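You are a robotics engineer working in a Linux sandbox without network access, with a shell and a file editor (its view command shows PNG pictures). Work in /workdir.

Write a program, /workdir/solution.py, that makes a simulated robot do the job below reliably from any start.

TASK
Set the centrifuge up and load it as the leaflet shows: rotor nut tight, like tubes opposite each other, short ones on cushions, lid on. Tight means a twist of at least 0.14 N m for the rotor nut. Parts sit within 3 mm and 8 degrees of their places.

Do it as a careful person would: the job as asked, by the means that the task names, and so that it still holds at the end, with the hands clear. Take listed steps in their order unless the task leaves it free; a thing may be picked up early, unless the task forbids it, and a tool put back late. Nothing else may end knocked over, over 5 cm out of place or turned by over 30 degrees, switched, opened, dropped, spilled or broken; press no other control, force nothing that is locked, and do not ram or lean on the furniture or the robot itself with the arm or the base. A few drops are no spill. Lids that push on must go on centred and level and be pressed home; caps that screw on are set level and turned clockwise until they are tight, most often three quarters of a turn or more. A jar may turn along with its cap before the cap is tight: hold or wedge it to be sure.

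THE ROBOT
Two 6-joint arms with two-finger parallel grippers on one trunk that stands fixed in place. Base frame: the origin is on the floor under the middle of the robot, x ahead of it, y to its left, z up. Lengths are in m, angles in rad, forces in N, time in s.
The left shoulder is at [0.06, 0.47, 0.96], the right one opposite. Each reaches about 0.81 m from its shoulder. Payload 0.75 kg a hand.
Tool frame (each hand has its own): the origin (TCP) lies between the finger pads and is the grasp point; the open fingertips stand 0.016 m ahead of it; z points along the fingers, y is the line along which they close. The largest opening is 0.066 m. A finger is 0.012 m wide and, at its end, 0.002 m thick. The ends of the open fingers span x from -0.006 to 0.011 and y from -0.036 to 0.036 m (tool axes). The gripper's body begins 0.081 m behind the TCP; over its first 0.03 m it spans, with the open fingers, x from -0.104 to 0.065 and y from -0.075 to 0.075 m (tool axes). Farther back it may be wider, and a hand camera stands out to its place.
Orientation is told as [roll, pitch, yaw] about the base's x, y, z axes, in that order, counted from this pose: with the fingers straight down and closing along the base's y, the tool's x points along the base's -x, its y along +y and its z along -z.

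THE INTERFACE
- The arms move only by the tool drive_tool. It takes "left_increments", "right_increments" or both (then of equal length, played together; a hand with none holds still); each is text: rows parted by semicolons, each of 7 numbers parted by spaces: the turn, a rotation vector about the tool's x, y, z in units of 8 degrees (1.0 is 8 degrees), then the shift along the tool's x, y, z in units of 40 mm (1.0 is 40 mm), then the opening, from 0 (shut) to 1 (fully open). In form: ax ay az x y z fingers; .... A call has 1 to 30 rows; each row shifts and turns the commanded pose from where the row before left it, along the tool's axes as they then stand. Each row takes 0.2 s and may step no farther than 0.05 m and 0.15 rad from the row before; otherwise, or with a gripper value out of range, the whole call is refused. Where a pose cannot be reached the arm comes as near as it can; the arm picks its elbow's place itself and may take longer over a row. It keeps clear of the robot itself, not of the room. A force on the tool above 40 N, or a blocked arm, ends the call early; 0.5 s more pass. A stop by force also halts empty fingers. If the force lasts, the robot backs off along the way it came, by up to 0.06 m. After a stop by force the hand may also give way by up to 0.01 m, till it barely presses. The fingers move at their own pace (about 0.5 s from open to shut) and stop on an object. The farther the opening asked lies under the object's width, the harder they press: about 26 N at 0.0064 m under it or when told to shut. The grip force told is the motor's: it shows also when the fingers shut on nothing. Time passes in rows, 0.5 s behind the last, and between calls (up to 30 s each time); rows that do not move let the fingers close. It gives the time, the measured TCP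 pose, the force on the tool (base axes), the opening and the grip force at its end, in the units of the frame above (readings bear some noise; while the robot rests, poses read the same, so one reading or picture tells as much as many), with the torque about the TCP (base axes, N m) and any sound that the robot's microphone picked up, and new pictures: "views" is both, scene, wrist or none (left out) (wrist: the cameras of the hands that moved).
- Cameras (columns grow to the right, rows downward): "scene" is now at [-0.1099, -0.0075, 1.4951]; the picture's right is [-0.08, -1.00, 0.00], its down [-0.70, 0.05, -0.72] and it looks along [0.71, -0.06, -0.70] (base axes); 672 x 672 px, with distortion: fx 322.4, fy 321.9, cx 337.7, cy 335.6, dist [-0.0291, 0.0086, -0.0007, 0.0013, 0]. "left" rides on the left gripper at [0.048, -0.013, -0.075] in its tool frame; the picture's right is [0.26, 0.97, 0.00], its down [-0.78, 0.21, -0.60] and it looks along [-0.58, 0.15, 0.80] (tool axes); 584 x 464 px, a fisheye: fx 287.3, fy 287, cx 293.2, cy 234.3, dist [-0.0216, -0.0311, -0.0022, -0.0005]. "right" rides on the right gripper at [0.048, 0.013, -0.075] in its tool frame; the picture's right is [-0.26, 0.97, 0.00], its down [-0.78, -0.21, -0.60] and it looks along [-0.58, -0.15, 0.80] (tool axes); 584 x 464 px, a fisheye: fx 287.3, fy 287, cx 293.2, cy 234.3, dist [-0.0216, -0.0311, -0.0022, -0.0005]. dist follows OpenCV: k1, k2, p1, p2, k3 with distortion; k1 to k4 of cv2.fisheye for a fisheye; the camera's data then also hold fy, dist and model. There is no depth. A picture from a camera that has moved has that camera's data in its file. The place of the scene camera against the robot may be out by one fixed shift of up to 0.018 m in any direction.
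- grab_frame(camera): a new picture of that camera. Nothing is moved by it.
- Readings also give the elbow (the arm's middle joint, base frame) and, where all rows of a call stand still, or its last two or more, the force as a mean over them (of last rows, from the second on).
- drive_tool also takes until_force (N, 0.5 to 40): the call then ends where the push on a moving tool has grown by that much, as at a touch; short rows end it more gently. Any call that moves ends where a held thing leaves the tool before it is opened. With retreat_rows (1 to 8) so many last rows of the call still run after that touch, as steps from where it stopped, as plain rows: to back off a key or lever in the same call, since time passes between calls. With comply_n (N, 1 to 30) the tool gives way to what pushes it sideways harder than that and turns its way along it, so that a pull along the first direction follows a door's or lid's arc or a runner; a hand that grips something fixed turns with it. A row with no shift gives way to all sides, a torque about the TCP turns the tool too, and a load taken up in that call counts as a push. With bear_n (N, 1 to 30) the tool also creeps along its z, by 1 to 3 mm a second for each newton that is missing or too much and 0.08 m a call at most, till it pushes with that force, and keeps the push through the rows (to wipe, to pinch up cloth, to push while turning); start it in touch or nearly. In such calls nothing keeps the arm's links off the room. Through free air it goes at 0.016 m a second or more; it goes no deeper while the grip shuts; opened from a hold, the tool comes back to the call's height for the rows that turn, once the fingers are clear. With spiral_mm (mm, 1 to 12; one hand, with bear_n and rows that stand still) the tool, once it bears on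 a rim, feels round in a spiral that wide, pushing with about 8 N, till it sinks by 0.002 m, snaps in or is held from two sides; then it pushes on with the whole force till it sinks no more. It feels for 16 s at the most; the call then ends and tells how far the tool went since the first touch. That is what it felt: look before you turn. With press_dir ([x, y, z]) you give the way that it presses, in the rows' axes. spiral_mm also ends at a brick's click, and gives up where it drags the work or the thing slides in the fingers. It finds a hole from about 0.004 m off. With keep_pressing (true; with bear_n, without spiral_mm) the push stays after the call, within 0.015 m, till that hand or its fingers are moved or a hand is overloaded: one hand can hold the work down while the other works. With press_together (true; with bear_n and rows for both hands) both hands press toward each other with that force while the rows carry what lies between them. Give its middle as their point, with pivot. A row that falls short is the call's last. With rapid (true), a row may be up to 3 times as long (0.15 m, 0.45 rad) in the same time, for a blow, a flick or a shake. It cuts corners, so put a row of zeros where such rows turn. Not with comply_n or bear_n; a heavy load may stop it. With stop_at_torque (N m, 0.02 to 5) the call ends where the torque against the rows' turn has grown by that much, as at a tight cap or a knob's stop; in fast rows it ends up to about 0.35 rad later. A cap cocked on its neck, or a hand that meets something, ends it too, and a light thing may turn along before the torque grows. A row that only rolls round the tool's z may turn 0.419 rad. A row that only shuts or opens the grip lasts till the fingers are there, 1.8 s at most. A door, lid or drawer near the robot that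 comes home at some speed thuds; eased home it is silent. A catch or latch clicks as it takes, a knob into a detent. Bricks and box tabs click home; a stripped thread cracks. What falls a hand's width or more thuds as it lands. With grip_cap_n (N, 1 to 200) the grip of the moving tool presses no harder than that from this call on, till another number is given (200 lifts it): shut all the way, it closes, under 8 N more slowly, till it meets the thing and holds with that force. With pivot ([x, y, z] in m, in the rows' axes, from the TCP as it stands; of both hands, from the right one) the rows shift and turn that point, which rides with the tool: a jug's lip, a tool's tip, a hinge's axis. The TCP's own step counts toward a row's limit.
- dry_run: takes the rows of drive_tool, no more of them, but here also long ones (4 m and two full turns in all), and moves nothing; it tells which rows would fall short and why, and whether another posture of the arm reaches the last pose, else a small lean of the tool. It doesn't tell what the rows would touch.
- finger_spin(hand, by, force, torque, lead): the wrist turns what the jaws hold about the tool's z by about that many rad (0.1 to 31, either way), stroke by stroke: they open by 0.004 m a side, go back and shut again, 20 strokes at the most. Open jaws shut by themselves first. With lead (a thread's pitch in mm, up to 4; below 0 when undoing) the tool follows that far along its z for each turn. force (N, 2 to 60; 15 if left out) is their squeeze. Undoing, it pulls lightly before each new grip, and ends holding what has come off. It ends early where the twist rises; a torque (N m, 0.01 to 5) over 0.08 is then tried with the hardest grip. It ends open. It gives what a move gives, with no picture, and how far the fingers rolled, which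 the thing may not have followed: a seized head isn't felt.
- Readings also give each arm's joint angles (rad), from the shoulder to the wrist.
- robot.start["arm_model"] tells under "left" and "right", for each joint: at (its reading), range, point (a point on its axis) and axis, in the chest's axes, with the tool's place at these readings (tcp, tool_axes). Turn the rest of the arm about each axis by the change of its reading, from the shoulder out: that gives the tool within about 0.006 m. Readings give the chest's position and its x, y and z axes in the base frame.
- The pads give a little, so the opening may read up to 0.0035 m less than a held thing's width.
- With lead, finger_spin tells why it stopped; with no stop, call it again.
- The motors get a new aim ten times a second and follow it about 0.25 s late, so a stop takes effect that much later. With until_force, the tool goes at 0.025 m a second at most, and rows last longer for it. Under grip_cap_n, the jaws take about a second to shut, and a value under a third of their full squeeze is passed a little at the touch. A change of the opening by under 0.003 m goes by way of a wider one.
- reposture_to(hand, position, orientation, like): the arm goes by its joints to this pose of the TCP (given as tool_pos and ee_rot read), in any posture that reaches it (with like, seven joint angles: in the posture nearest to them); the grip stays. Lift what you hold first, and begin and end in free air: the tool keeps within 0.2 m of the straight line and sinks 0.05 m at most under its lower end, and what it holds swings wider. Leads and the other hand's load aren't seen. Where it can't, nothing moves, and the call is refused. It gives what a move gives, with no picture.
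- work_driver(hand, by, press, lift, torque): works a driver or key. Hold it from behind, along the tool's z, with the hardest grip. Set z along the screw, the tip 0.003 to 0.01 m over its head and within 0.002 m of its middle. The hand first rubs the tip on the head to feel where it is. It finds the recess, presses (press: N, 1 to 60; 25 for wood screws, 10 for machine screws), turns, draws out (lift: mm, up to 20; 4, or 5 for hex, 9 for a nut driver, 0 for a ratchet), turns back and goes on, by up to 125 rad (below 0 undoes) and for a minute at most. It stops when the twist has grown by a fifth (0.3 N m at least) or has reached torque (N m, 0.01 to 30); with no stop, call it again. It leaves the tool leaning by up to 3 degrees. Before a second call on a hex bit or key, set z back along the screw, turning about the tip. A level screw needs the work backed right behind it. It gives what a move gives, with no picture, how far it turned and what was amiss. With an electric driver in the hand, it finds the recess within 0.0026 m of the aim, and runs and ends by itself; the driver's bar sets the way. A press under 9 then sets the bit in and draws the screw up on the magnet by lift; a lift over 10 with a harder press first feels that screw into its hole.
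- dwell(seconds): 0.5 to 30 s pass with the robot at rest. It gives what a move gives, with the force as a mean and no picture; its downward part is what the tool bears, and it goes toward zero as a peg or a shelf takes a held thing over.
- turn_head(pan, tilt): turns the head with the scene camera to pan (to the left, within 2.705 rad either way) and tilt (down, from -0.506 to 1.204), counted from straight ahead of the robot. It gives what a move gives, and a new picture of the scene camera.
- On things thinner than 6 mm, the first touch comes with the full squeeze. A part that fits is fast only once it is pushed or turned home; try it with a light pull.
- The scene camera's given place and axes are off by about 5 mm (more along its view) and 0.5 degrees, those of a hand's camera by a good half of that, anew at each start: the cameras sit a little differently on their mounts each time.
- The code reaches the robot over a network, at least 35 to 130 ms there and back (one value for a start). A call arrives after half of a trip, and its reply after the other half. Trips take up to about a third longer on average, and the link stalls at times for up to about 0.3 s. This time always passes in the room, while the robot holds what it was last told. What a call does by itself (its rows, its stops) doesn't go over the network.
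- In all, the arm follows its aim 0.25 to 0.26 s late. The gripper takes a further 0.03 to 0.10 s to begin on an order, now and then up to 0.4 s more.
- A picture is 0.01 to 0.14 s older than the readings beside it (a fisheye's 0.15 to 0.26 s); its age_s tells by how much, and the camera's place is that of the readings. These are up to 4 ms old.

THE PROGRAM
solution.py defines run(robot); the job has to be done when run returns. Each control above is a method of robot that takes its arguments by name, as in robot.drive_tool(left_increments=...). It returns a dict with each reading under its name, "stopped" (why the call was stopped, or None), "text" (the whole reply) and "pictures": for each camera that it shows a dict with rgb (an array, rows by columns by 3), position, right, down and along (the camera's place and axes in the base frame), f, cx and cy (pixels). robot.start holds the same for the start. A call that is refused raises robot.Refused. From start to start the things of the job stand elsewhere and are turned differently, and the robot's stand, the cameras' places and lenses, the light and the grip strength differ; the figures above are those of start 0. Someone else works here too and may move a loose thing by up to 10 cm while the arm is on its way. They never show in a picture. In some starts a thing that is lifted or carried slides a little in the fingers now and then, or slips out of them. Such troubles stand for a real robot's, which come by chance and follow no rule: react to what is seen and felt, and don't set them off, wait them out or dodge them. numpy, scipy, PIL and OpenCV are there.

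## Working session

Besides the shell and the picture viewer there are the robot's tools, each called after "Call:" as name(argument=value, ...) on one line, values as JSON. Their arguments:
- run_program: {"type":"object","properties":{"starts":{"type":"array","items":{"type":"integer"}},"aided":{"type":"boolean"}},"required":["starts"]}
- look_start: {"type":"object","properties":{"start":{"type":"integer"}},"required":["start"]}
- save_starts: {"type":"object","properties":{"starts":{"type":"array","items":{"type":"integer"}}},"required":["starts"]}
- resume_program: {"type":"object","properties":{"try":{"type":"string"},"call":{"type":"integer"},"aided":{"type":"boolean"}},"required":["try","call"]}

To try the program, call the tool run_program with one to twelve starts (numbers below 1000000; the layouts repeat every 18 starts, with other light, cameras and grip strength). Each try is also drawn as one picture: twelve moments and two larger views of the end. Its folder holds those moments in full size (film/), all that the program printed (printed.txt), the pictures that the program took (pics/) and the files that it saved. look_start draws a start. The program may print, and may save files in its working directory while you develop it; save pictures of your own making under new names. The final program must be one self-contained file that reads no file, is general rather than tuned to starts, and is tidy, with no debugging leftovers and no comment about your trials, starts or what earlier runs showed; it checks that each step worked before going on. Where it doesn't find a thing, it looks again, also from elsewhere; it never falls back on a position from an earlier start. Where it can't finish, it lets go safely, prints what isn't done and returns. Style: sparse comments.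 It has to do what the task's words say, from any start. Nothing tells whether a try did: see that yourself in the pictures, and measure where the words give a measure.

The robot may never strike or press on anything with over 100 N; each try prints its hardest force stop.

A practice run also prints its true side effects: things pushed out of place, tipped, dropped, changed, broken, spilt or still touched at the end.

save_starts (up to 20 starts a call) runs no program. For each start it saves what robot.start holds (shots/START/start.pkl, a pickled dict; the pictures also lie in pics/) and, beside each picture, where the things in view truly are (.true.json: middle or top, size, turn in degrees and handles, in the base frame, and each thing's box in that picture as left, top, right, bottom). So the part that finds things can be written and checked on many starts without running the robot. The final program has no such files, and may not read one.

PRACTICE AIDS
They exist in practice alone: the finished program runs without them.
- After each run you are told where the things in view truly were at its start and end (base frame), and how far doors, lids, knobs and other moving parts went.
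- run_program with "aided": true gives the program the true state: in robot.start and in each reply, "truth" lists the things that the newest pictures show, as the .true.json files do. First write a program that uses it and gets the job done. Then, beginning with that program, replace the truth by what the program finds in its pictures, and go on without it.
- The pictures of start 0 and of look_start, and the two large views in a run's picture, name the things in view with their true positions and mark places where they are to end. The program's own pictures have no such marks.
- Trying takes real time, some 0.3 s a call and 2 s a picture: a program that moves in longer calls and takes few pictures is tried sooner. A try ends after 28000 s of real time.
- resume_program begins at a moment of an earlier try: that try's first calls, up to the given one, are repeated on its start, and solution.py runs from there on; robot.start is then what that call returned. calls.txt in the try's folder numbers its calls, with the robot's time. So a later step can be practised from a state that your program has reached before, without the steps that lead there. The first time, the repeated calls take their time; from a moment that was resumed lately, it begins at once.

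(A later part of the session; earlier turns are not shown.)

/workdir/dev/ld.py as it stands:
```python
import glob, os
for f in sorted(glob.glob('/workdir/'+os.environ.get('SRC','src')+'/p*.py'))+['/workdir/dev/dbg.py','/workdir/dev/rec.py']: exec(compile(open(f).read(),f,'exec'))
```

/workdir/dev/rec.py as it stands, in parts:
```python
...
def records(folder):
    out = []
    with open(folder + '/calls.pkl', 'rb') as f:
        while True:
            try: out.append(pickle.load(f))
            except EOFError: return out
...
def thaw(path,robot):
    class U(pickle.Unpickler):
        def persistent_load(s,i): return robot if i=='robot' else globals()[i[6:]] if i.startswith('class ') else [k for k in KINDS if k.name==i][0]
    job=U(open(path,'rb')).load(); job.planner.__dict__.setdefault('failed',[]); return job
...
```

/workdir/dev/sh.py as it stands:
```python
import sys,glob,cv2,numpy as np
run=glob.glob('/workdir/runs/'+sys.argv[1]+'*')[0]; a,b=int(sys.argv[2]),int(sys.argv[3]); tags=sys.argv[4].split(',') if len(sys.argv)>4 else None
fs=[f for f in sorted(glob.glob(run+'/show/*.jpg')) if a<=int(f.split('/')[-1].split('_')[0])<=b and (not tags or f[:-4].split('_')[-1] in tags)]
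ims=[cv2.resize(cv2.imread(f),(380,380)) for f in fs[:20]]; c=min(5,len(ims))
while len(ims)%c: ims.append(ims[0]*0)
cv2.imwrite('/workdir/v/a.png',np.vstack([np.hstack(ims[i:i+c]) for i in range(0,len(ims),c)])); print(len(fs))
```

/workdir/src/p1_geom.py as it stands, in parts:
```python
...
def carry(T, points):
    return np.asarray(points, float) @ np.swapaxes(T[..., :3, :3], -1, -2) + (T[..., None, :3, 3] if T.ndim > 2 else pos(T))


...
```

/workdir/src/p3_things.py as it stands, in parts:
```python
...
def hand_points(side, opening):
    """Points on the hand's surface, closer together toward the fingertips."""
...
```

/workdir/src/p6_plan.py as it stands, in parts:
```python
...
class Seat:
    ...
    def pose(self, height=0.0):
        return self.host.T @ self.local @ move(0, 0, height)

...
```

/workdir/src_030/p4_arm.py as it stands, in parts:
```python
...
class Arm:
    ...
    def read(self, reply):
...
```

```bash
cd /workdir && grep -n "TEXT" runs/031*/log.txt runs/030*/log.txt | grep -v "031_start58" | grep -v "TEXT [a-z]* None.*bear\|pressing with\|it pushes" | sed 's/runs.//; s/log.txt:[0-9]*://; s/; the commanded pose is now the measured one//g' | cut -c1-250 | head -70; cat > /tmp/a.py <<'E'
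exec(open('/workdir/dev/ld.py').read())
import re
for run in sorted(glob.glob('/workdir/runs/031*')):
    R=records(run); job=thaw(sorted(glob.glob(run+'/snap/*'))[0],None); y=job.bench.machine.T[1,3]; a=job.arms[1]; a.fix=np.eye(4)
    ms=[(carry(a.pose(np.delete(r['right_joint angles'],2)),hand_points('right',r['right_opening']))[:,1].min()-y,n) for n,(_,_,r) in enumerate(R) if 'right_joint angles' in r and n>3]
    print(run[-7:],np.round(sorted(ms)[:3],3).tolist(),[(n,round(m,3)) for m,n in ms if 'leant' in R[n][2]['text']][:6])
E
python3 /tmp/a.py
```

```text
031_start54/790 2532 TEXT right None [] [-1.6 -2.2 13. ]
031_start55/139  554 TEXT right stopped (right hand): the arm was blocked (hand on something outside) ['stops so far: 1', 'stopped (right hand): the arm was blocked (hand on something outside)'] [-2.5  0.7  2.4]
031_start55/1033 3337 TEXT right None ['stops so far: 1'] [-1.2  1.1 12.5]
031_start56/144  530 TEXT left stopped (left hand): the arm was blocked (hand on something outside) ['stops so far: 1', 'stopped (left hand): the arm was blocked (hand on something outside)'] [ 2.4 -0.7  0.2]
031_start56/848 2616 TEXT left None ['stops so far: 1'] [-2.8  3.3 13.7]
031_start57/689 2290 TEXT right stopped in row 5 (right hand): the held thing left the tool ['stopped in row 5 (right hand): the held thing left the tool'] [ 0.8 -0.1  0.9]
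031_start57/917 3023 TEXT right None [] [-2.2 -2.  13.2]
031_start64/791 2569 TEXT right None [] [-2.2 -1.5 14.3]
031_start66/791 2495 TEXT right None [] [-4.8 -6.3 16. ]
031_start67/103  460 TEXT right stopped in row 4 (right hand): the arm was blocked ['the right forearm leant on something, up to 18 N', 'stops so far: 1', 'stopped in row 4 (right hand): the arm was blocked'] [ 0.7 -0.2 -0.8]
031_start67/112  475 TEXT right stopped in row 3 (right hand): the arm was blocked ['the right forearm leant on something, up to 33 N', 'hardest press of base, trunk or arm so far: 33 N', 'stops so far: 2', 'stopped in row 3 (right hand): the arm was
031_start67/118  485 TEXT right stopped in row 6 (right hand): the arm was blocked ['the right forearm leant on something, up to 14 N', 'hardest press of base, trunk or arm so far: 33 N', 'stops so far: 3', 'stopped in row 6 (right hand): the arm was
031_start67/125  498 TEXT right stopped in row 3 (right hand): the arm was blocked ['the right forearm leant on something, up to 28 N', 'hardest press of base, trunk or arm so far: 33 N', 'stops so far: 4', 'stopped in row 3 (right hand): the arm was
031_start67/131  507 TEXT right stopped in row 4 (right hand): the arm was blocked ['the right forearm leant on something, up to 16 N', 'hardest press of base, trunk or arm so far: 33 N', 'stops so far: 5', 'stopped in row 4 (right hand): the arm was
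031_start67/140  523 TEXT right stopped in row 5 (right hand): the arm was blocked ['the right forearm leant on something, up to 16 N', 'hardest press of base, trunk or arm so far: 33 N', 'stops so far: 6', 'stopped in row 5 (right hand): the arm was
031_start67/146  535 TEXT right stopped in row 2 (right hand): the arm was blocked ['the right forearm leant on something, up to 26 N', 'hardest press of base, trunk or arm so far: 33 N', 'stops so far: 7', 'stopped in row 2 (right hand): the arm was
031_start67/194  612 TEXT left stopped (left hand): the arm was blocked (hand on something outside) ['hardest press of base, trunk or arm so far: 33 N', 'stops so far: 8', 'stopped (left hand): the arm was blocked (hand on something outside)'] [ 2.  
031_start67/235  686 TEXT left stopped (left hand): the arm was blocked (hand on something outside) ['hardest press of base, trunk or arm so far: 33 N', 'stops so far: 9', 'stopped (left hand): the arm was blocked (hand on something outside)'] [-0.8 
031_start67/973 2912 TEXT right None ['hardest press of base, trunk or arm so far: 33 N', 'stops so far: 9'] [-2.  -2.5 13.5]
031_start68/810 2576 TEXT right None [] [ 0.7 -1.1 13.4]
030_start37/119  453 TEXT left stopped in row 6 (left hand): the force on the tool passed its limit at 40 N (the readings are from after the stop) ['stops so far: 1, the hardest at 40 N', 'stopped in row 6 (left hand): the force on the tool passed it
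030_start37/139  480 TEXT left stopped (left hand): the force on the tool passed its limit at 41 N (the readings are from after the stop) ['stops so far: 2, the hardest at 41 N', 'stopped (left hand): the force on the tool passed its limit at 41 N (t
030_start37/153  528 TEXT left stopped in row 7 (left hand): the force on the tool passed its limit at 40 N (the readings are from after the stop) ['stops so far: 3, the hardest at 41 N', 'stopped in row 7 (left hand): the force on the tool passed it
030_start37/171  555 TEXT left stopped (left hand): the force on the tool passed its limit at 43 N (the readings are from after the stop) ['stops so far: 4, the hardest at 43 N', 'stopped (left hand): the force on the tool passed its limit at 43 N (t
030_start37/172  557 TEXT left stopped (left hand): the force on the tool passed its limit at 45 N (the readings are from after the stop) ['stops so far: 5, the hardest at 45 N', 'stopped (left hand): the force on the tool passed its limit at 45 N (t
030_start37/185  593 TEXT left stopped in row 6 (left hand): the force on the tool passed its limit at 40 N (the readings are from after the stop) ['stops so far: 6, the hardest at 45 N', 'stopped in row 6 (left hand): the force on the tool passed it
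030_start37/209  624 TEXT left stopped (left hand): the force on the tool passed its limit at 40 N (the readings are from after the stop) ['stops so far: 7, the hardest at 45 N', 'stopped (left hand): the force on the tool passed its limit at 40 N (t
030_start41/1129 3637 TEXT right None [] [-1.7 -1.3 13.2]
030_start43/830 2479 TEXT left None [] [-0.9 -0.9 14.2]
030_start45/1081 3157 TEXT right None [] [-5.6 -5.1 13.3]
030_start51/162  552 TEXT left stopped (left hand): the arm was blocked (hand on something outside) ['stops so far: 1', 'stopped (left hand): the arm was blocked (hand on something outside)'] [-3.2  2.8 -0.4]
030_start51/925 2783 TEXT right None ['stops so far: 1'] [-5.4 -4.6 11.1]
030_start52/939 2790 TEXT right None [] [-2.6 -2.3 12.8]
start54 [[-0.585, 663.0], [-0.567, 667.0], [-0.567, 672.0]] []
start55 [[-0.668, 105.0], [-0.667, 103.0], [-0.667, 114.0]] []
start56 [[-0.605, 62.0], [-0.605, 104.0], [-0.605, 106.0]] []
start57 [[-0.512, 43.0], [-0.492, 816.0], [-0.482, 822.0]] []
start58 [[-0.74, 775.0], [-0.74, 776.0], [-0.74, 773.0]] []
start64 [[-0.513, 40.0], [-0.5, 56.0], [-0.5, 60.0]] []
start66 [[-0.552, 41.0], [-0.544, 43.0], [-0.497, 56.0]] []
start67 [[-0.733, 110.0], [-0.733, 109.0], [-0.732, 123.0]] [(101, np.float64(-0.732)), (103, np.float64(-0.732)), (107, np.float64(-0.732)), (108, np.float64(-0.732)), (109, np.float64(-0.733)), (110, np.float64(-0.733))]
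start68 [[-0.56, 41.0], [-0.555, 43.0], [-0.517, 59.0]] []
start71 [[-0.62, 8.0], [-0.62, 10.0], [-0.619, 22.0]] []
```

```bash
cd /workdir && awk '$1>=428 && $1<=530' runs/031_start55/log.txt | grep -v "    up\|settle\|anchor" | cut -c1-190 | head -90
```

```text
428 1374   track 0.93 [192, 210] [-0.  -0.1 -0.  -0.2  0.2  0.5] 29.8
428 1374 nut 0.93 [ 0.4  0.3 -0.  -0.1 -0.1  1.2]
428 1374 snapshot 1375
428 1377 options sleeve [ 0.52 -0.62  0.74] [(np.float64(0.1), 'r', 'sleeve', [0.492, -0.172, 0.778])]
430 1386 far sleeve right 0.92 0.85 97 [  -0.6   -0.5    0.   516.4 -620.5  739.1] [ 1.3 -4.8 -0.9]
430 1386   grip 0.1 [ -20.9 -158.8    3.7   24.9    0.    69.8] [-0.33  0.47  1.83  0.04  0.5  -0.08]
432 1391   near 0.91 99 [-0.2  1.   0.5] [  -0.3   -0.4    0.   516.3 -619.5  739.5]
435 1394   shut 22.4 [-0.  -0.1 -0.1 -0.1  0.   0.9]
436 1397 place sleeve 0.1 [ 0.81  0.34  1.65 -0.23  0.86 -1.03]
441 1414   track 0.88 [140, 200] [-0.2 -0.1  0.5  0.   0.1  0.5] 29.8
441 1416   held 0.84 [83, 57, 83] [-0.7 -0.1  0.3 -0.4 -0.4 -0.6] to seat [  0.7   1.1 149.5  -0.7   1.8  82.1]
441 1416    lower [ 0.9 -0.3] [-0.7  1.8 82.1] [-0.6  0.6  1.2] 0
442 1419    lower [0.4 0.1] [ 0.2 -1.1 76.8] [ 3.1  5.  -0.4] 0
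443 1420    lower [-0.2  0.1] [ 0.8 -0.5 71.2] [1.  0.4 1.5] 0
444 1421    lower [ 0.1 -0.2] [-1.  -0.3 66.1] [-3.3 -2.2  0.5] 0
445 1422    lower [-0.4 -0.1] [ 1.1  2.5 62.1] [-0.3 -0.3  2.5] 0
446 1424    lower [-0.3 -0. ] [ 1.2  0.5 57.5] [-0.7  1.1  4.5] 0
447 1425    lower [-0.4 -0.2] [ 0.4  2.3 57. ] [-8.6 -2.9  7.1] 3
448 1427    lower [-0.4 -0.3] [ 0.3  2.9 56.8] [-8.3 -2.6  7.3] 6
449 1429    coax sle 0 V0 -1.2 [0.6 3.7 0.1] [1.7 0. ] [-6.7 -2.2  4.4]
450 1432    coax sle 1 V0 -1.2 [-1.5  4.6  0.2] [-1.4  1.3] [1.7 3.9 2.5]
451 1434    coax sle 2 V0 -1.2 [ 0.7  1.2 -0. ] [ 0.2 -2. ] [-4.4 -1.7  4.5]
452 1437    coax sle 3 V0 -1.2 [-1.1  4.8 -0.2] [1.3 1.8] [0.1 4.2 2. ]
454 1440    coax sle 4 V1 -1.2 [-4.   1.5 -0.9] [-2.3 -0.4] [-1.8  1.   6.4]
456 1445    coax sle 5 V1 -1.2 [ 0.5 -0.  -0.7] [ 2.2 -1.4] [-4.8 -0.6  6.9]
458 1448    coax sle 6 V1 -1.2 [-2.2  5.3 -0.8] [-0.7  2.6] [-6.8 -1.1  4.1]
460 1452    coax sle 7 V1 -1.2 [-2.  -1.9 -1.2] [-1.3 -2.6] [-2.3  0.1  6.2]
463 1459   track 0.87 [114, 169] [ 0.9  0.6  0.2 -0.   0.4  0.6] 30.2
463 1459 blocked 0
464 1463 place sleeve 0.1 [ 0.8   0.34  1.66 -0.22  0.84 -1.06]
469 1473   track 0.88 [138, 203] [-0.2  0.1 -0.7 -0.   0.3  0.5] 30.4
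469 1476   held 0.85 [64, 52, 64] [ 0.4  9.1 -0.2 -0.1 -0.  -1.6] to seat [-10.9   5.7 150.5   8.4  -4.5  82.8]
469 1476    lower [2.  8.8] [ 8.4 -4.5 82.8] [0.5 0.  1.7] 0
470 1481    lower [0.2 0.2] [ 0.8 -0.8 75.6] [ 3.6  4.  -0.1] 0
471 1482    lower [-0.1  0. ] [ 0.6 -0.4 70.2] [-0.1  1.3  1.7] 0
472 1483    lower [ 0.2 -0.2] [ 0.4 -0.1 65.1] [-2.7 -2.7  0. ] 0
473 1484    lower [-0.1  0.1] [ 0.9  0.3 60.1] [ 1.3 -0.2  1.9] 0
474 1486    lower [-0.2  0.1] [ 1.1  0.3 57.3] [-2.5  1.2  4.7] 1
475 1488    lower [-0.3 -0.3] [ 0.1  2.6 57.1] [-9.6 -3.5  6.1] 4
477 1493    coax sle 0 V1 -0.9 [ 0.6  2.9 -0. ] [1.7 0. ] [-5.5  1.6 10.4]
479 1497    coax sle 1 V1 -0.9 [-0.8  2.9 -0.6] [-1.4  1.3] [-2.7  0.1  7.6]
481 1502    coax sle 2 V1 -0.9 [ 0.1  0.3 -0.1] [ 0.2 -2. ] [-7.6 -2.4  5.9]
483 1506    coax sle 3 V1 -0.9 [ 2.   3.3 -0.5] [1.3 1.8] [-4.4 -0.5  7.5]
485 1509    coax sle 4 V2 -0.9 [-1.8  3.  -0.5] [-2.3 -0.4] [-4.9 -0.9  5.1]
487 1513    coax sle 5 V2 -0.9 [ 4.6  1.5 -0.2] [ 2.2 -1.4] [-2.4  0.9  9.1]
489 1516    coax sle 6 V2 -0.9 [-1.2  5.  -0.8] [-0.7  2.6] [-3.1  1.2  8.7]
491 1520    coax sle 7 V2 -0.9 [-0.8 -0.5 -0.4] [-1.3 -2.6] [-7.  -2.5  7. ]
494 1526   track 0.90 [110, 170] [ 0.8  0.2  1.2 -0.1  0.   0.5] 29.7
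494 1527 blocked 1
495 1530 place sleeve 0.1 [ 0.72  0.31  1.71  0.03  0.75 -1.32]
500 1541   track 0.87 [135, 198] [-0.2 -0.   0.1 -0.1  0.1  0.3] 31.0
500 1542   held 0.77 [65, 52, 65] [-0.8 12.1  0.6 -0.1 -0.  -0.6] to seat [-13.1   9.4 149.2   9.9  -9.   78.9]
501 1546 place sleeve 0.2 [ 0.62  0.38  1.59  0.34  0.96 -1.85]
506 1557   track 0.89 [148, 202] [-0.2 -0.   0.   0.  -0.   0.4] 31.0
506 1559   held 0.77 [65, 50, 65] [-0.2  0.3  0.2 -0.1 -0.2  0.1] to seat [ -1.    0.9 165.2   0.8   0.4  79.2]
506 1559    lower [0.5 0.8] [ 0.8  0.4 79.2] [0.1 0.7 0.5] 0
507 1563    lower [0.3 0.2] [ 1.2 -2.7 71. ] [-2.1 -0.6 -0.2] 0
508 1564    lower [-0.2 -0. ] [ 2.9  0.6 66.3] [-3.3 -0.8 -0.3] 0
509 1565    lower [-0.2  0. ] [-0.1  0.5 59.8] [-1.9 -0.4  0.6] 0
510 1567    lower [-0.1 -0.2] [-0.   0.6 56.5] [-5.1 -0.8  2.1] 0
511 1568    lower [-0.1 -0.4] [-0.6  1.7 55.1] [-11.1  -3.2   5.7] 2
512 1570    lower [-0.2 -0.2] [-0.6  2.  54.9] [-9.7 -2.9  8. ] 6
514 1574    coax sle 0 V2 -3.1 [-0.5  2.1  0.4] [1. 0.] [-10.4  -3.6   6.1]
516 1579    coax sle 1 V2 -3.1 [-0.8  2.6  0.5] [-0.8  0.7] [-8.6 -3.6  6.6]
518 1583    coax sle 2 V2 -3.1 [-0.6  0.5  0.5] [ 0.1 -1.2] [-5.4  0.   5.7]
520 1587    coax sle 3 V2 -3.1 [-0.7  2.   0.5] [0.8 1. ] [-9.3 -2.7  6. ]
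521 1590    coax sle 4 V0 -3.1 [-0.8  2.8  0.6] [-1.4 -0.2] [-7.8 -2.5  4.9]
522 1593    coax sle 5 V0 -3.1 [-2.9 -1.3 -7. ] [ 1.3 -0.8] [ 3.1  4.4 -2.3]
522 1593    lower [ 0.4 -0.2] [-2.9 -1.3 47.9] [ 3.1  4.4 -2.3] 0
523 1596    lower [0.1 0.2] [-0.  -1.2 38. ] [-5.  -2.  -0.1] 0
524 1598    lower [-0.1 -0. ] [ 0.1 -0.9 28.1] [-4.8 -1.3 -0.1] 0
525 1600    lower [-0.1 -0.1] [-0.  -0.4 18. ] [-4.5 -1.4  0.6] 0
526 1603    lower [-0. -0.] [ 0.1 -0.3  8.4] [-3.7 -2.7  1. ] 0
```

```bash
cd /workdir && python3 dev/sh.py 031_start55 440 530 held,anchor,after
```

```text
24
```

View /workdir/v/a.png

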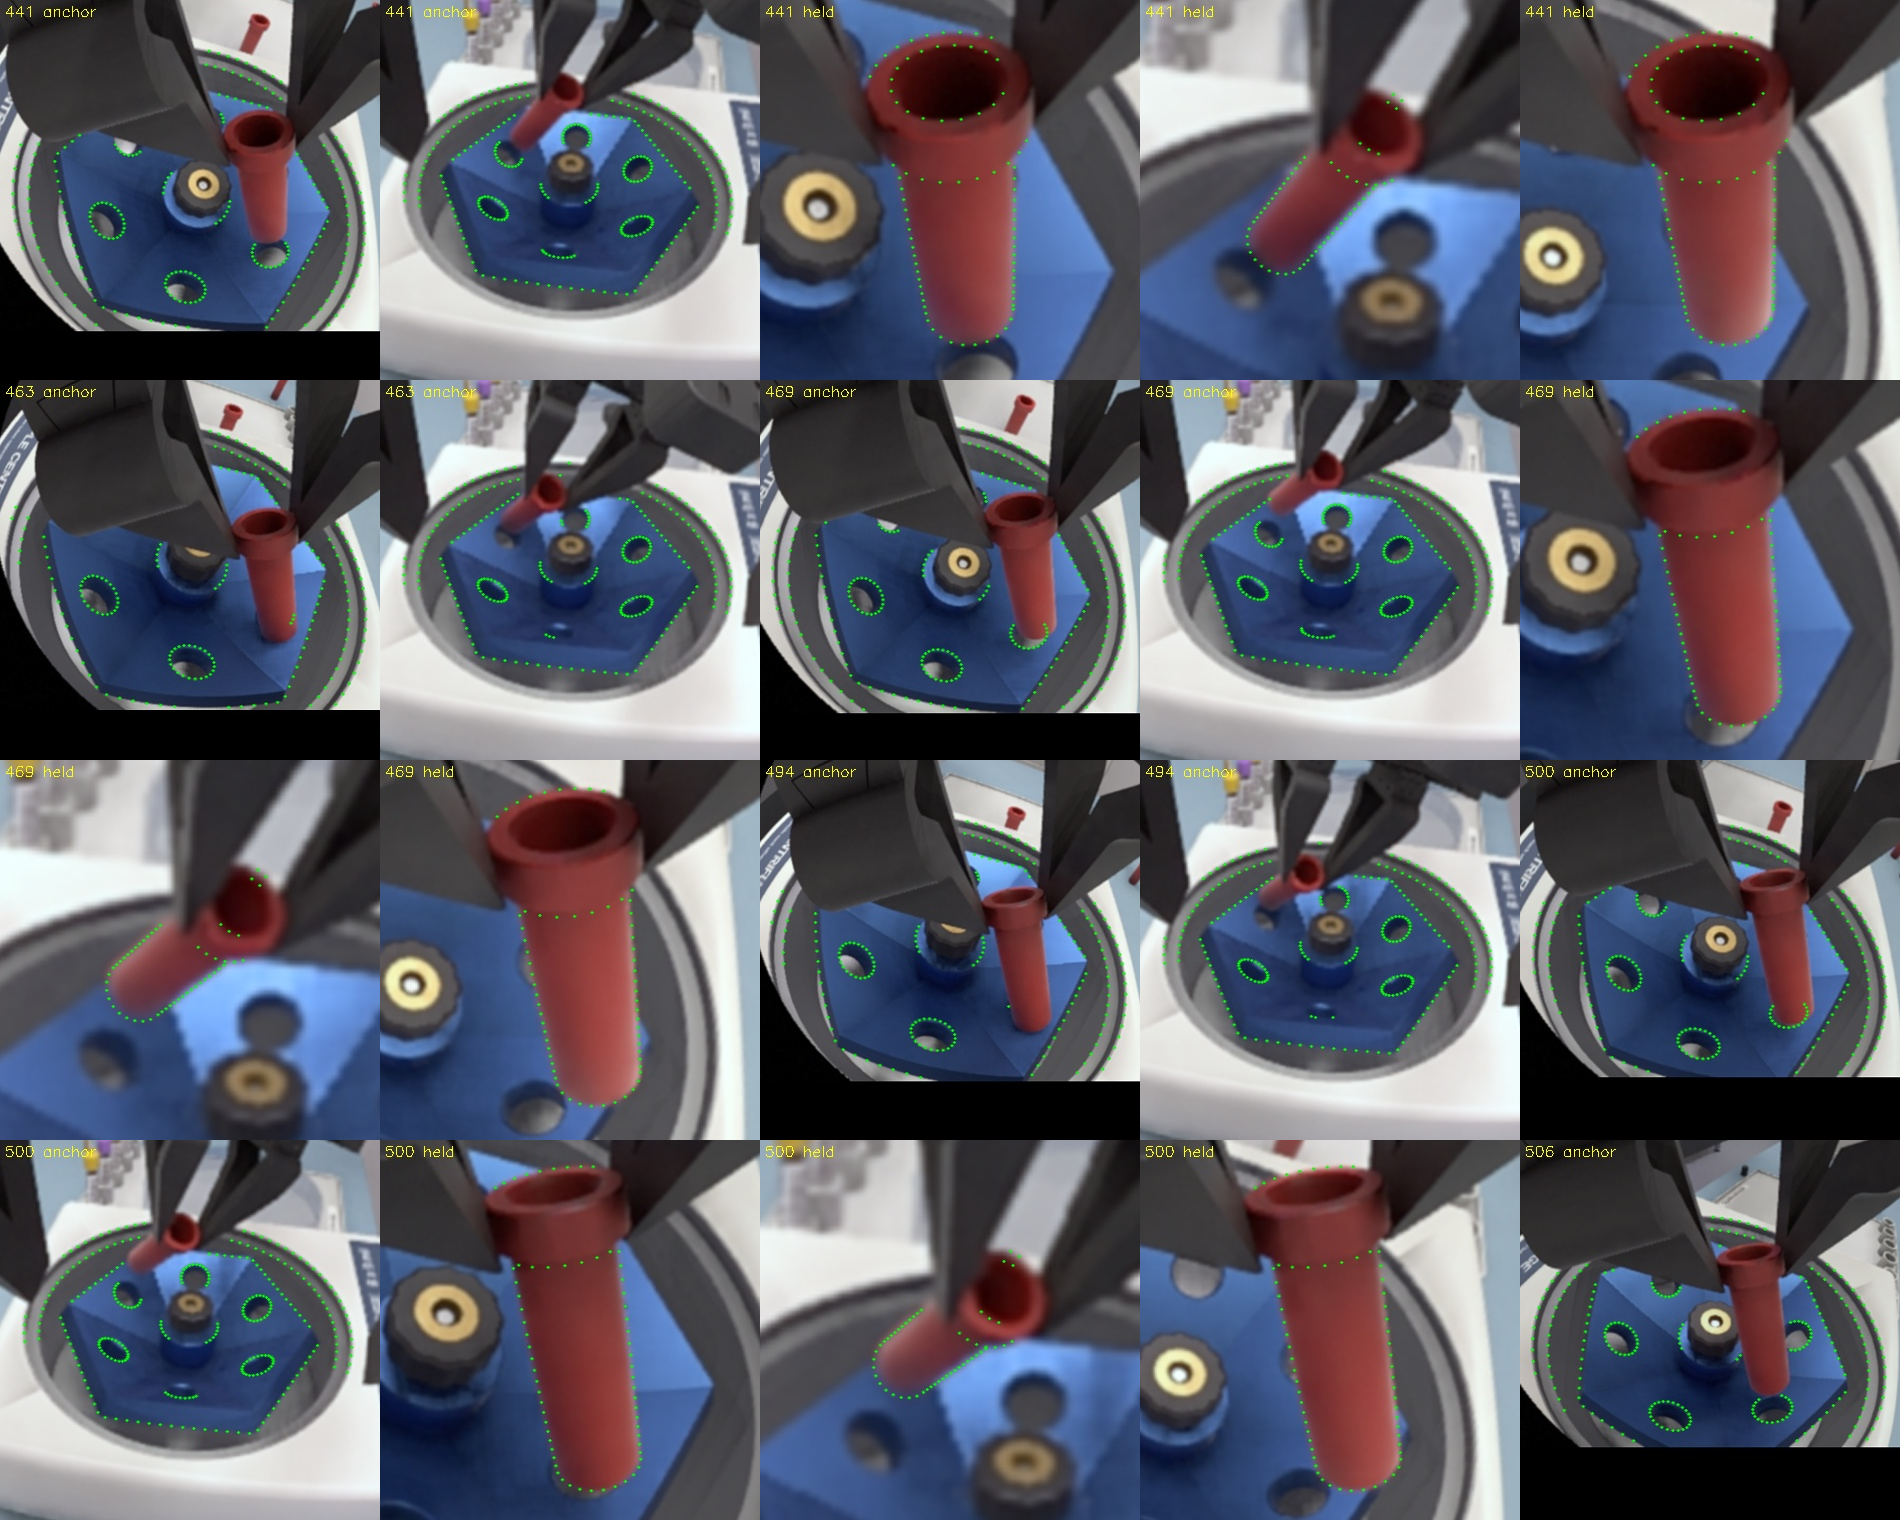

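```bash
cd /workdir && awk '$1>=452 && $1<=522' runs/031_start55/log.txt | grep "    up\|coax" | cut -c1-130; awk '$1>=527 && $1<=600' runs/031_start57/log.txt | grep "    up\|coax\|lower\|held\|blocked" | cut -c1-150 | head -50;  awk '$1>=452 && $1<=500' runs/031_start54/log.txt | grep "    up\|coax\|lower\|held\|blocked" | cut -c1-150 | head -30
```

```text
452 1437    coax sle 3 V0 -1.2 [-1.1  4.8 -0.2] [1.3 1.8] [0.1 4.2 2. ]
453 1439     up [-3.  -1.  58.6] [-2.3 -0.4]
454 1440    coax sle 4 V1 -1.2 [-4.   1.5 -0.9] [-2.3 -0.4] [-1.8  1.   6.4]
455 1443     up [ 1.  -2.1 57.9] [ 2.2 -1.4]
456 1445    coax sle 5 V1 -1.2 [ 0.5 -0.  -0.7] [ 2.2 -1.4] [-4.8 -0.6  6.9]
457 1447     up [-1.3  1.4 58.5] [-0.7  2.6]
458 1448    coax sle 6 V1 -1.2 [-2.2  5.3 -0.8] [-0.7  2.6] [-6.8 -1.1  4.1]
459 1451     up [-2.7 -3.8 57.8] [-1.3 -2.6]
460 1452    coax sle 7 V1 -1.2 [-2.  -1.9 -1.2] [-1.3 -2.6] [-2.3  0.1  6.2]
476 1491     up [ 1.3  0.2 58.6] [1.7 0. ]
477 1493    coax sle 0 V1 -0.9 [ 0.6  2.9 -0. ] [1.7 0. ] [-5.5  1.6 10.4]
478 1495     up [-1.7  1.5 58.4] [-1.4  1.3]
479 1497    coax sle 1 V1 -0.9 [-0.8  2.9 -0.6] [-1.4  1.3] [-2.7  0.1  7.6]
480 1499     up [ 0.7 -2.1 58.4] [ 0.2 -2. ]
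481 1502    coax sle 2 V1 -0.9 [ 0.1  0.3 -0.1] [ 0.2 -2. ] [-7.6 -2.4  5.9]
482 1504     up [ 0.5  1.5 58.6] [1.3 1.8]
483 1506    coax sle 3 V1 -0.9 [ 2.   3.3 -0.5] [1.3 1.8] [-4.4 -0.5  7.5]
484 1508     up [-2.5 -1.  58.2] [-2.3 -0.4]
485 1509    coax sle 4 V2 -0.9 [-1.8  3.  -0.5] [-2.3 -0.4] [-4.9 -0.9  5.1]
486 1511     up [ 2.  -1.6 58.2] [ 2.2 -1.4]
487 1513    coax sle 5 V2 -0.9 [ 4.6  1.5 -0.2] [ 2.2 -1.4] [-2.4  0.9  9.1]
488 1515     up [-1.   2.  58.7] [-0.7  2.6]
489 1516    coax sle 6 V2 -0.9 [-1.2  5.  -0.8] [-0.7  2.6] [-3.1  1.2  8.7]
490 1518     up [-1.9 -3.1 58.3] [-1.3 -2.6]
491 1520    coax sle 7 V2 -0.9 [-0.8 -0.5 -0.4] [-1.3 -2.6] [-7.  -2.5  7. ]
513 1572     up [-0.6 -0.1 56. ] [1. 0.]
514 1574    coax sle 0 V2 -3.1 [-0.5  2.1  0.4] [1. 0.] [-10.4  -3.6   6.1]
515 1577     up [-0.9  0.1 56.4] [-0.8  0.7]
516 1579    coax sle 1 V2 -3.1 [-0.8  2.6  0.5] [-0.8  0.7] [-8.6 -3.6  6.6]
517 1581     up [-0.3 -1.8 56.6] [ 0.1 -1.2]
518 1583    coax sle 2 V2 -3.1 [-0.6  0.5  0.5] [ 0.1 -1.2] [-5.4  0.   5.7]
519 1586     up [-0.1  0.6 56.5] [0.8 1. ]
520 1587    coax sle 3 V2 -3.1 [-0.7  2.   0.5] [0.8 1. ] [-9.3 -2.7  6. ]
521 1590    coax sle 4 V0 -3.1 [-0.8  2.8  0.6] [-1.4 -0.2] [-7.8 -2.5  4.9]
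522 1593    coax sle 5 V0 -3.1 [-2.9 -1.3 -7. ] [ 1.3 -0.8] [ 3.1  4.4 -2.3]
543 1756   held 0.82 [79, 43, 79] [-0.7  0.4  0.2 -0.3 -0.3 -1.3] to seat [ -0.6   1.1 165.    2.1  -1.9  81.5]
543 1756    lower [0.7 0.5] [ 2.1 -1.9 81.5] [0.9 1.  1.3] 0
544 1759    lower [0.3 0.2] [ 0.9 -1.4 74.3] [-4.2 -3.1 -0.5] 0
545 1760    lower [ 0.2 -0. ] [ 0.2 -0.1 67.2] [-4.2 -2.9 -0.4] 0
546 1762    lower [-0.1 -0.1] [-0.5  0.6 60.5] [-3.9 -2.9  0.3] 0
547 1764    lower [-0.1  0.1] [ 1.3 -0.3 58.6] [-7.3 -5.6  4.9] 2
548 1769    lower [-0.   0.3] [ 2.8 -0.7 58.2] [-6.8 -7.8  7.8] 5
549 1773     up [ 2.5  1.  60.6] [1.7 0. ]
550 1776    coax sle 0 V1 0.2 [ 4.6 -0.3 -0.6] [1.7 0. ] [-7.5 -5.7  5.4]
551 1783     up [-2.4  1.6 59.6] [-1.4  1.3]
552 1785    coax sle 1 V1 0.2 [ 3.4  0.8 -0.8] [-1.4  1.3] [-8.  -7.7  5.7]
553 1789     up [ 0.4  0.  60.5] [ 0.2 -2. ]
554 1792    coax sle 2 V1 0.2 [ 2.5 -1.  -1.1] [ 0.2 -2. ] [-7.1 -4.8  3.1]
555 1798     up [ 0.2  1.3 58.9] [1.3 1.8]
556 1801    coax sle 3 V1 0.2 [ 5.   1.2 -1. ] [1.3 1.8] [-9.4 -6.6  5.6]
557 1806     up [-1.7  0.6 61. ] [-2.3 -0.4]
558 1808    coax sle 4 V2 0.2 [ 1.4  0.  -0.8] [-2.3 -0.4] [-7.4 -5.   5.6]
559 1811     up [ 2.4 -1.9 60.1] [ 2.2 -1.4]
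560 1813    coax sle 5 V2 0.2 [ 5.  -2.  -1.8] [ 2.2 -1.4] [-6.5 -6.9  4.1]
561 1818     up [-1.3  3.4 58.7] [-0.7  2.6]
562 1820    coax sle 6 V2 0.2 [ 3.4  3.2 -1.2] [-0.7  2.6] [-7.3 -4.9  4.6]
563 1824     up [-2.6 -1.6 59.6] [-1.3 -2.6]
564 1826    coax sle 7 V2 0.2 [ 1.4 -2.6 -1.5] [-1.3 -2.6] [-6.1 -5.5  4.3]
567 1836 blocked 0
574 1865   held 0.80 [70, 53, 70] [ -0.4 -19.5   0.1  -1.3  -0.   -0.8] to seat [ 27.2 -10.2 163.1 -17.6   9.9  84.5]
582 1905   held 0.85 [70, 49, 70] [ 0.1  0.2 -0.  -0.3 -0.1  0.4] to seat [-0.5  0.3 30.3  0.9  2.5 78.7]
582 1905    lower [-0.4  0.4] [ 0.9  2.5 78.7] [0.4 0.  2.5] 0
583 1908    lower [0.2 0.3] [-1.9  0.4 72.6] [-1.4 -0.2  2.5] 0
584 1910    lower [-0.1 -0.1] [ 0.8  0.  67.2] [-2.6 -2.6  0.5] 0
585 1911    lower [-0.1 -0. ] [ 0.2  0.5 60.6] [-3.2 -2.7  0.4] 0
586 1912    lower [-0.1 -0. ] [ 0.3  0.7 55.8] [-3.4 -3.   0.3] 0
587 1916    lower [-0.2 -0.2] [ 1.9  0.6 54.5] [-7.6 -6.8  5. ] 2
588 1920    lower [-0.  -0.7] [ 6.5  1.3 54.3] [-7.6 -5.7  8.2] 5
589 1925     up [ 2.   0.8 56.9] [1. 0.]
590 1929    coax sle 0 V2 -3.7 [ 4.5  1.3 -0.8] [1. 0.] [-7.6 -4.5  5.8]
591 1933     up [-0.4  0.8 57.1] [-0.8  0.7]
592 1937    coax sle 1 V2 -3.7 [ 2.8  1.5 -0.5] [-0.8  0.7] [-7.6 -6.1  6.4]
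593 1942     up [ 1.1 -0.4 56.8] [ 0.1 -1.2]
594 1946    coax sle 2 V2 -3.7 [ 4.1  0.3 -0.8] [ 0.1 -1.2] [-5.5 -4.1  5.8]
595 1950     up [ 3.9  2.2 57.1] [0.8 1. ]
596 1953    coax sle 3 V2 -3.7 [ 5.3  1.6 -0.9] [0.8 1. ] [-4.9 -4.9  5. ]
597 1957    coax sle 4 V0 -3.7 [ 1.8  0.9 -4.1] [-1.4 -0.2] [1.2 1.1 3.4]
597 1957    lower [-0.  -0.6] [ 1.8  0.9 50.2] [1.2 1.1 3.4] 0
598 1963    lower [ 0.2 -0.1] [ 0.5  1.1 40.5] [-3.8 -3.7  0.7] 0
599 1969    lower [ 0.1 -0. ] [ 0.3  0.8 30.7] [-2.9 -2.5  1.1] 0
600 1971    lower [-0.   0.1] [ 0.2  0.3 21.1] [-3.9 -3.5  1.7] 0
467 1436   held 0.59 [65, 52, 65] [ 1.   4.6 -1.7 -2.2  0.7  0.4] to seat [   6.8   -0.2 -165.3    4.9    0.7   84.3]
467 1436    lower [0.8 4.6] [ 4.9  0.7 84.3] [ 1.  -0.3  2. ] 0
468 1440    lower [0.4 0.5] [-1.2  1.5 74.3] [ 5.  -5.9 -0.4] 0
469 1441    lower [ 0.2 -0.2] [-1.6  0.5 64.9] [ 4.8 -6.5 -0.8] 0
470 1442    lower [0.  0.3] [-0.7 -0.3 59. ] [ 4.9 -5.9 -0.8] 0
471 1444    lower [-0.1 -0.1] [-0.1  0.4 54.3] [ 4.9 -5.3  0.7] 0
472 1448    lower [-0.1 -0.5] [ 0.2  0.1 53.4] [ 5.2 -5.4  0.9] 3
473 1452    lower [-0.6 -0.7] [-0.6  0.4 53.7] [ 2.6 -3.7  6.8] 6
474 1458    coax sle 0 V0 -4.3 [ 2.3  0.6 -3.7] [1. 0.] [-2.5  6.3 -0.1]
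474 1458    lower [-0.1 -0.3] [ 2.3  0.6 50. ] [-2.5  6.3 -0.1] 0
475 1465    lower [0.5 0.4] [ 0.7  0.3 37.3] [ 5.3 -6.7 -2.5] 0
476 1470    lower [-0.8 -0.9] [ 0.1 -0.1 37. ] [ 7.3 -8.1  0. ] 7
479 1480 blocked 0
485 1502   held 0.66 [64, 44, 64] [-0.6 -0.7  1.1  1.2 -0.  -2.3] to seat [  -2.    -0.2 -163.9    2.7    0.3   82.5]
485 1502    lower [-0.1 -1.4] [ 2.7  0.3 82.5] [ 0.8 -1.4  1.6] 0
486 1505    lower [ 0.1 -0.1] [ 0.3  0.1 77.9] [-4.9  5.9 -1.4] 0
487 1507    lower [-0.1  0. ] [-0.2  2.2 73.1] [ 3.6 -5.9  0.1] 0
488 1508    lower [0.2 0.3] [-1.   0.1 63.5] [ 4.4 -6.7 -0.7] 0
489 1509    lower [0.3 0.3] [-0.8  1.2 57.3] [ 5.8 -5.7 -0.8] 0
490 1512    lower [-0.1 -0.2] [-0.4  0.9 54.7] [ 4.8 -5.4  1.1] 1
491 1517    lower [-0.4 -0.5] [-0.1  0.4 54. ] [ 5.5 -5.2  0.8] 4
492 1521     up [ 2.6  1.  57.9] [1. 0.]
493 1523    coax sle 0 V1 -4.0 [ 1.4  0.7 -5.8] [1. 0.] [ 3.1 -4.4  1.3]
493 1523    lower [-0.1  0.2] [ 1.4  0.7 48.2] [ 3.1 -4.4  1.3] 0
494 1528    lower [0. 0.] [-0.1 -0.1 35.4] [ 4.8 -5.2 -2.5] 0
495 1531    lower [-0.1 -0.1] [ 0.   0.5 24.7] [ 3.9 -5.6 -1.4] 0
496 1535    lower [-0.  -0.3] [-0.3  0.5 15.1] [ 4.5 -5.  -1.7] 0
497 1539    lower [-0.3 -0. ] [ 0.4  0.5 10.8] [ 2.3 -1.9  0.8] 1
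498 1543    lower [ 0.  -0.2] [ 0.1 -0.1  6.7] [ 2.2 -2.6  1.6] 0
```

```bash
cd /workdir && for r in 57 64 54; do n=$(grep -n "options lid" runs/031_start$r/log.txt | head -1 | cut -d: -f1); tail -n +$n runs/031_start$r/log.txt | grep "coax\|lower\|held\|blocked\|after\|pressed\|watched\|shut" | cut -c1-150; echo; done
```

```text
881 2846   shut 31.0 [ 0.1 -0.1 -0.   0.5  0.1 -0.5]
887 2871   held 0.61 [100, 124] [-0.  -0.5 -0.   0.8 -0.4 -3.3] to seat [ 0.1 -0.3 29.5 -0.7 -0.9 33. ]
887 2871    lower [-0.  -0.3] [-0.7 -0.9 33. ] [ 0.5 -1.  -0.9] 0
888 2874    lower [-0.1 -0.1] [-0.4  0.2 27.8] [-4.8 -3.5 -1.9] 0
889 2875    lower [0.2 0.1] [-0.   0.  21.2] [-2.6 -1.4 -1.6] 0
890 2877    lower [0.1 0. ] [-0.7  0.9 15.8] [0.8 1.3 0.1] 0
891 2878    lower [-0.1 -0.1] [ 0.3 -0.5 10.1] [ 1.  -0.1  0. ] 0
892 2881    lower [-0.1 -0. ] [ 1.2 -0.7  7. ] [0.5 1.6 1.6] 0
893 2886    lower [-0.1 -0.2] [0.1 0.2 3.7] [ 0.3  1.5 12.9] 1
894 2891    lower [ 0.  -0.2] [0.  0.3 3.6] [-7.6 -5.8  5.9] 4
895 2898    coax lid 0 V0 -4.4 [ 1.3  1.9 -0.1] [1.7 0. ] [-11.5  -6.8   3.6]
896 2905    coax lid 1 V0 -4.4 [-0.4  3.2 -2.5] [-1.4  1.3] [6.1 2.7 1.1]
897 2913    coax lid 2 V0 -4.4 [-0.4  1.4 -2.5] [ 0.2 -2. ] [ 3.7  6.5 -0.7]
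897 2913    lower [ 0.4 -0.3] [-0.4  1.4  1.1] [ 3.7  6.5 -0.7] 0
898 2919    lower [ 0.3 -0.4] [-0.1  1.6  0.2] [-0.2 -0.8  6.6] 3
899 2926    lower [ 0.2 -0.3] [ 0.6  2.4 -0. ] [-6.6 -5.9  4.2] 5
900 2933    lower [ 0.1 -0.3] [ 1.   2.6 -0.1] [-1.1  0.3 11. ] 8
903 2946   held 0.53 [100, 104] [-1.4 -1.6 -0.   2.6  0.  -1.8] to seat [ 2.4 -1.  30.8 -0.5  2.   0.6]
908 2969   after 0.57 [130, 157] [ 0.   0.1  0.  -0.4  0.  -0.3] [-0.28 -0.01 -0.28]
919 3032 pressed [ 0.7 -2.  -0.5 -6.  -1.  -3.8] [ 1.4  0.1 -0.2]
922 3038   after 0.50 [131, 177] [ 0.9 -1.6  0.   0.7  1.1  0.2] [-0.97  0.13  0.17]

729 2300   shut 30.8 [-0.1  0.1 -0.1  0.4 -0.1  0.2]
735 2319   held 0.68 [104, 127] [-0.1 -1.6  0.   0.2 -0.4 -0.3] to seat [ 1.1 -1.5 15.1  0.2  2.5 35.8]
735 2319    lower [ 0.9 -1.6] [ 0.2  2.5 35.8] [ 5.3  6.6 -1.2] 0
736 2322    lower [0.1 0.2] [-1.6 -0.1 26.9] [-6.6 -7.2 -3.9] 0
737 2324    lower [-0.  -0.2] [ 0.3 -0.2 21.1] [1.9 1.6 0.1] 0
738 2325    lower [-0. -0.] [ 0.1  0.2 15. ] [1.6 1.7 0.2] 0
739 2326    lower [ 0.1 -0. ] [-0.1  0.4 10.8] [0.8 1.1 0.2] 0
740 2328    lower [-0. -0.] [0.7 0.4 6.9] [0.5 1.8 3.6] 0
741 2333    lower [-0. -0.] [0.5 0.6 6.2] [1.  0.5 3.7] 3
742 2338    lower [ 0.  -0.1] [1.  1.2 4.5] [-0.5  0.7  5.5] 5
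744 2345    coax lid 0 V1 -3.5 [2.8 1.9 0. ] [1.7 0. ] [-1.1  0.8 12. ]
746 2357    coax lid 1 V1 -3.5 [ 3.5  0.  -0.4] [-1.4  1.3] [ 5.  -0.7 12.3]
748 2370    coax lid 2 V1 -3.5 [ 1.4 -1.   0.3] [ 0.2 -2. ] [5.1 3.8 3.8]
750 2381    coax lid 3 V1 -3.5 [ 3.  -1.   0.4] [1.3 1.8] [-1.3 -3.5 11.4]
752 2394    coax lid 4 V2 -3.5 [ 1.6 -1.1  0.4] [-2.3 -0.4] [ 4.2  0.1 10.8]
754 2403    coax lid 5 V2 -3.5 [ 1.3 -1.4  0.2] [ 2.2 -1.4] [-1.  -0.4 14.7]
756 2414    coax lid 6 V2 -3.5 [ 1.5 -1.5  0.2] [-0.7  2.6] [-1.4 -4.2 15.2]
758 2425    coax lid 7 V2 -3.5 [ 1.5 -1.1  0.5] [-1.3 -2.6] [8.  6.6 3.1]
761 2436   held 0.58 [105, 131] [ 2.  -0.6 -0.3 -2.2  0.1  0.6] to seat [-0.7 -2.6 14.5  6.  -1.6  4.1]
761 2436 blocked 0
766 2458   held 0.61 [107, 131] [ 0.1 -0.5 -0.   0.2  0.1  0.1] to seat [ 0.   0.1 15.4  0.4 -1.8 30.8]
766 2458    lower [0.  0.1] [ 0.4 -1.8 30.8] [1.  1.6 0.4] 0
767 2461    lower [ 0.1 -0. ] [ 0.5  0.6 25.5] [2.  0.3 0.1] 0
768 2462    lower [-0.2 -0.1] [ 0.1  0.6 20.4] [ 6.2  6.7 -0.8] 0
769 2464    lower [ 0.2 -0. ] [ 0.4  0.2 15.1] [ 4.2  5.2 -0.4] 0
770 2465    lower [-0.  -0.2] [-0.  -0.1 10.7] [ 1.3  1.6 -0.2] 0
771 2466    lower [-0.1 -0. ] [-0.2 -0.   6.4] [0.8 1.3 1.4] 0
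772 2470    lower [ 0.2 -0.1] [0.3 0.5 2.2] [1.  1.5 0.5] 0
773 2473    lower [ 0.2 -0.2] [0.5 0.4 1.3] [-1.4  1.1  4.8] 3
774 2477    lower [ 0.2 -0.3] [0.9 0.7 1. ] [-0.3 -0.3 14. ] 6
777 2490   held 0.58 [105, 131] [ 0.2  0.5 -0.  -0.  -0.  -0.5] to seat [-0.3 -0.  14.6  0.9 -0.6  0.2]
782 2512   after 0.67 [135, 158] [ 0.8 -1.   0.   1.7  0.1  0.2] [ 0.58 -0.7   0.18]
793 2580 pressed [-0.3 -2.1 -0.  -6.4  0.2 -3.4] [ 0.   0.3 -0.7]
796 2588   after 0.67 [137, 179] [ 0.5 -1.1  0.   2.   0.8 -0.1] [ 0.78  0.27 -0.12]

761 2399   shut 30.9 [-0.  -0.3 -0.  -1.3 -0.1 -0.8]
766 2416   held 0.64 [96, 129] [ 0.1 -0.9 -0.  -0.8 -0.4 -0.3] to seat [  -1.1   -0.6 -150.2   -0.1   -1.    30.1]
766 2416    lower [ 0.2 -0.9] [-0.1 -1.  30.1] [1.7 1.1 0.7] 0
767 2419    lower [-0.1  0.2] [-0.2  1.  24.1] [-5.2 -6.3 -2.3] 0
768 2421    lower [ 0.1 -0. ] [-0.6  0.6 17.2] [ 0.3  0.6 -0.3] 0
769 2422    lower [ 0.1 -0. ] [-0.3  0.7 11.3] [ 0.3 -0.3 -0.5] 0
770 2424    lower [-0.1 -0.2] [-0.3 -0.2  6.6] [-0.4 -0.3  0.4] 0
771 2426    lower [-0.  -0.1] [-0.2 -0.6  1.6] [ 0.9  0.5 -0.5] 0
772 2432    lower [ 0.1 -0.3] [-1.  -0.9  1. ] [-1.5 -1.5  7.2] 3
773 2438    lower [ 0.1 -0.4] [-1.3 -1.2  0.9] [-2.3 -1.3  9.6] 7
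776 2451   held 0.63 [99, 132] [ 0.4 -0.3 -0.1  0.1  0.  -0.1] to seat [  -1.4   -0.5 -150.3   -1.1   -0.7    0.3]
781 2475   after 0.60 [126, 158] [-0.4  1.4 -0.  -1.1 -0.4  0.5] [ 0.31 -0.01  0.47]
792 2544 pressed [-0.  -2.  -0.  -4.8  0.5 -3.7] [ 0.7  1.4 -0.2]
795 2552   after 0.66 [131, 180] [-0.4  1.2 -0.  -1.8 -1.2  0.1] [-0.57 -0.7   0.12]
```

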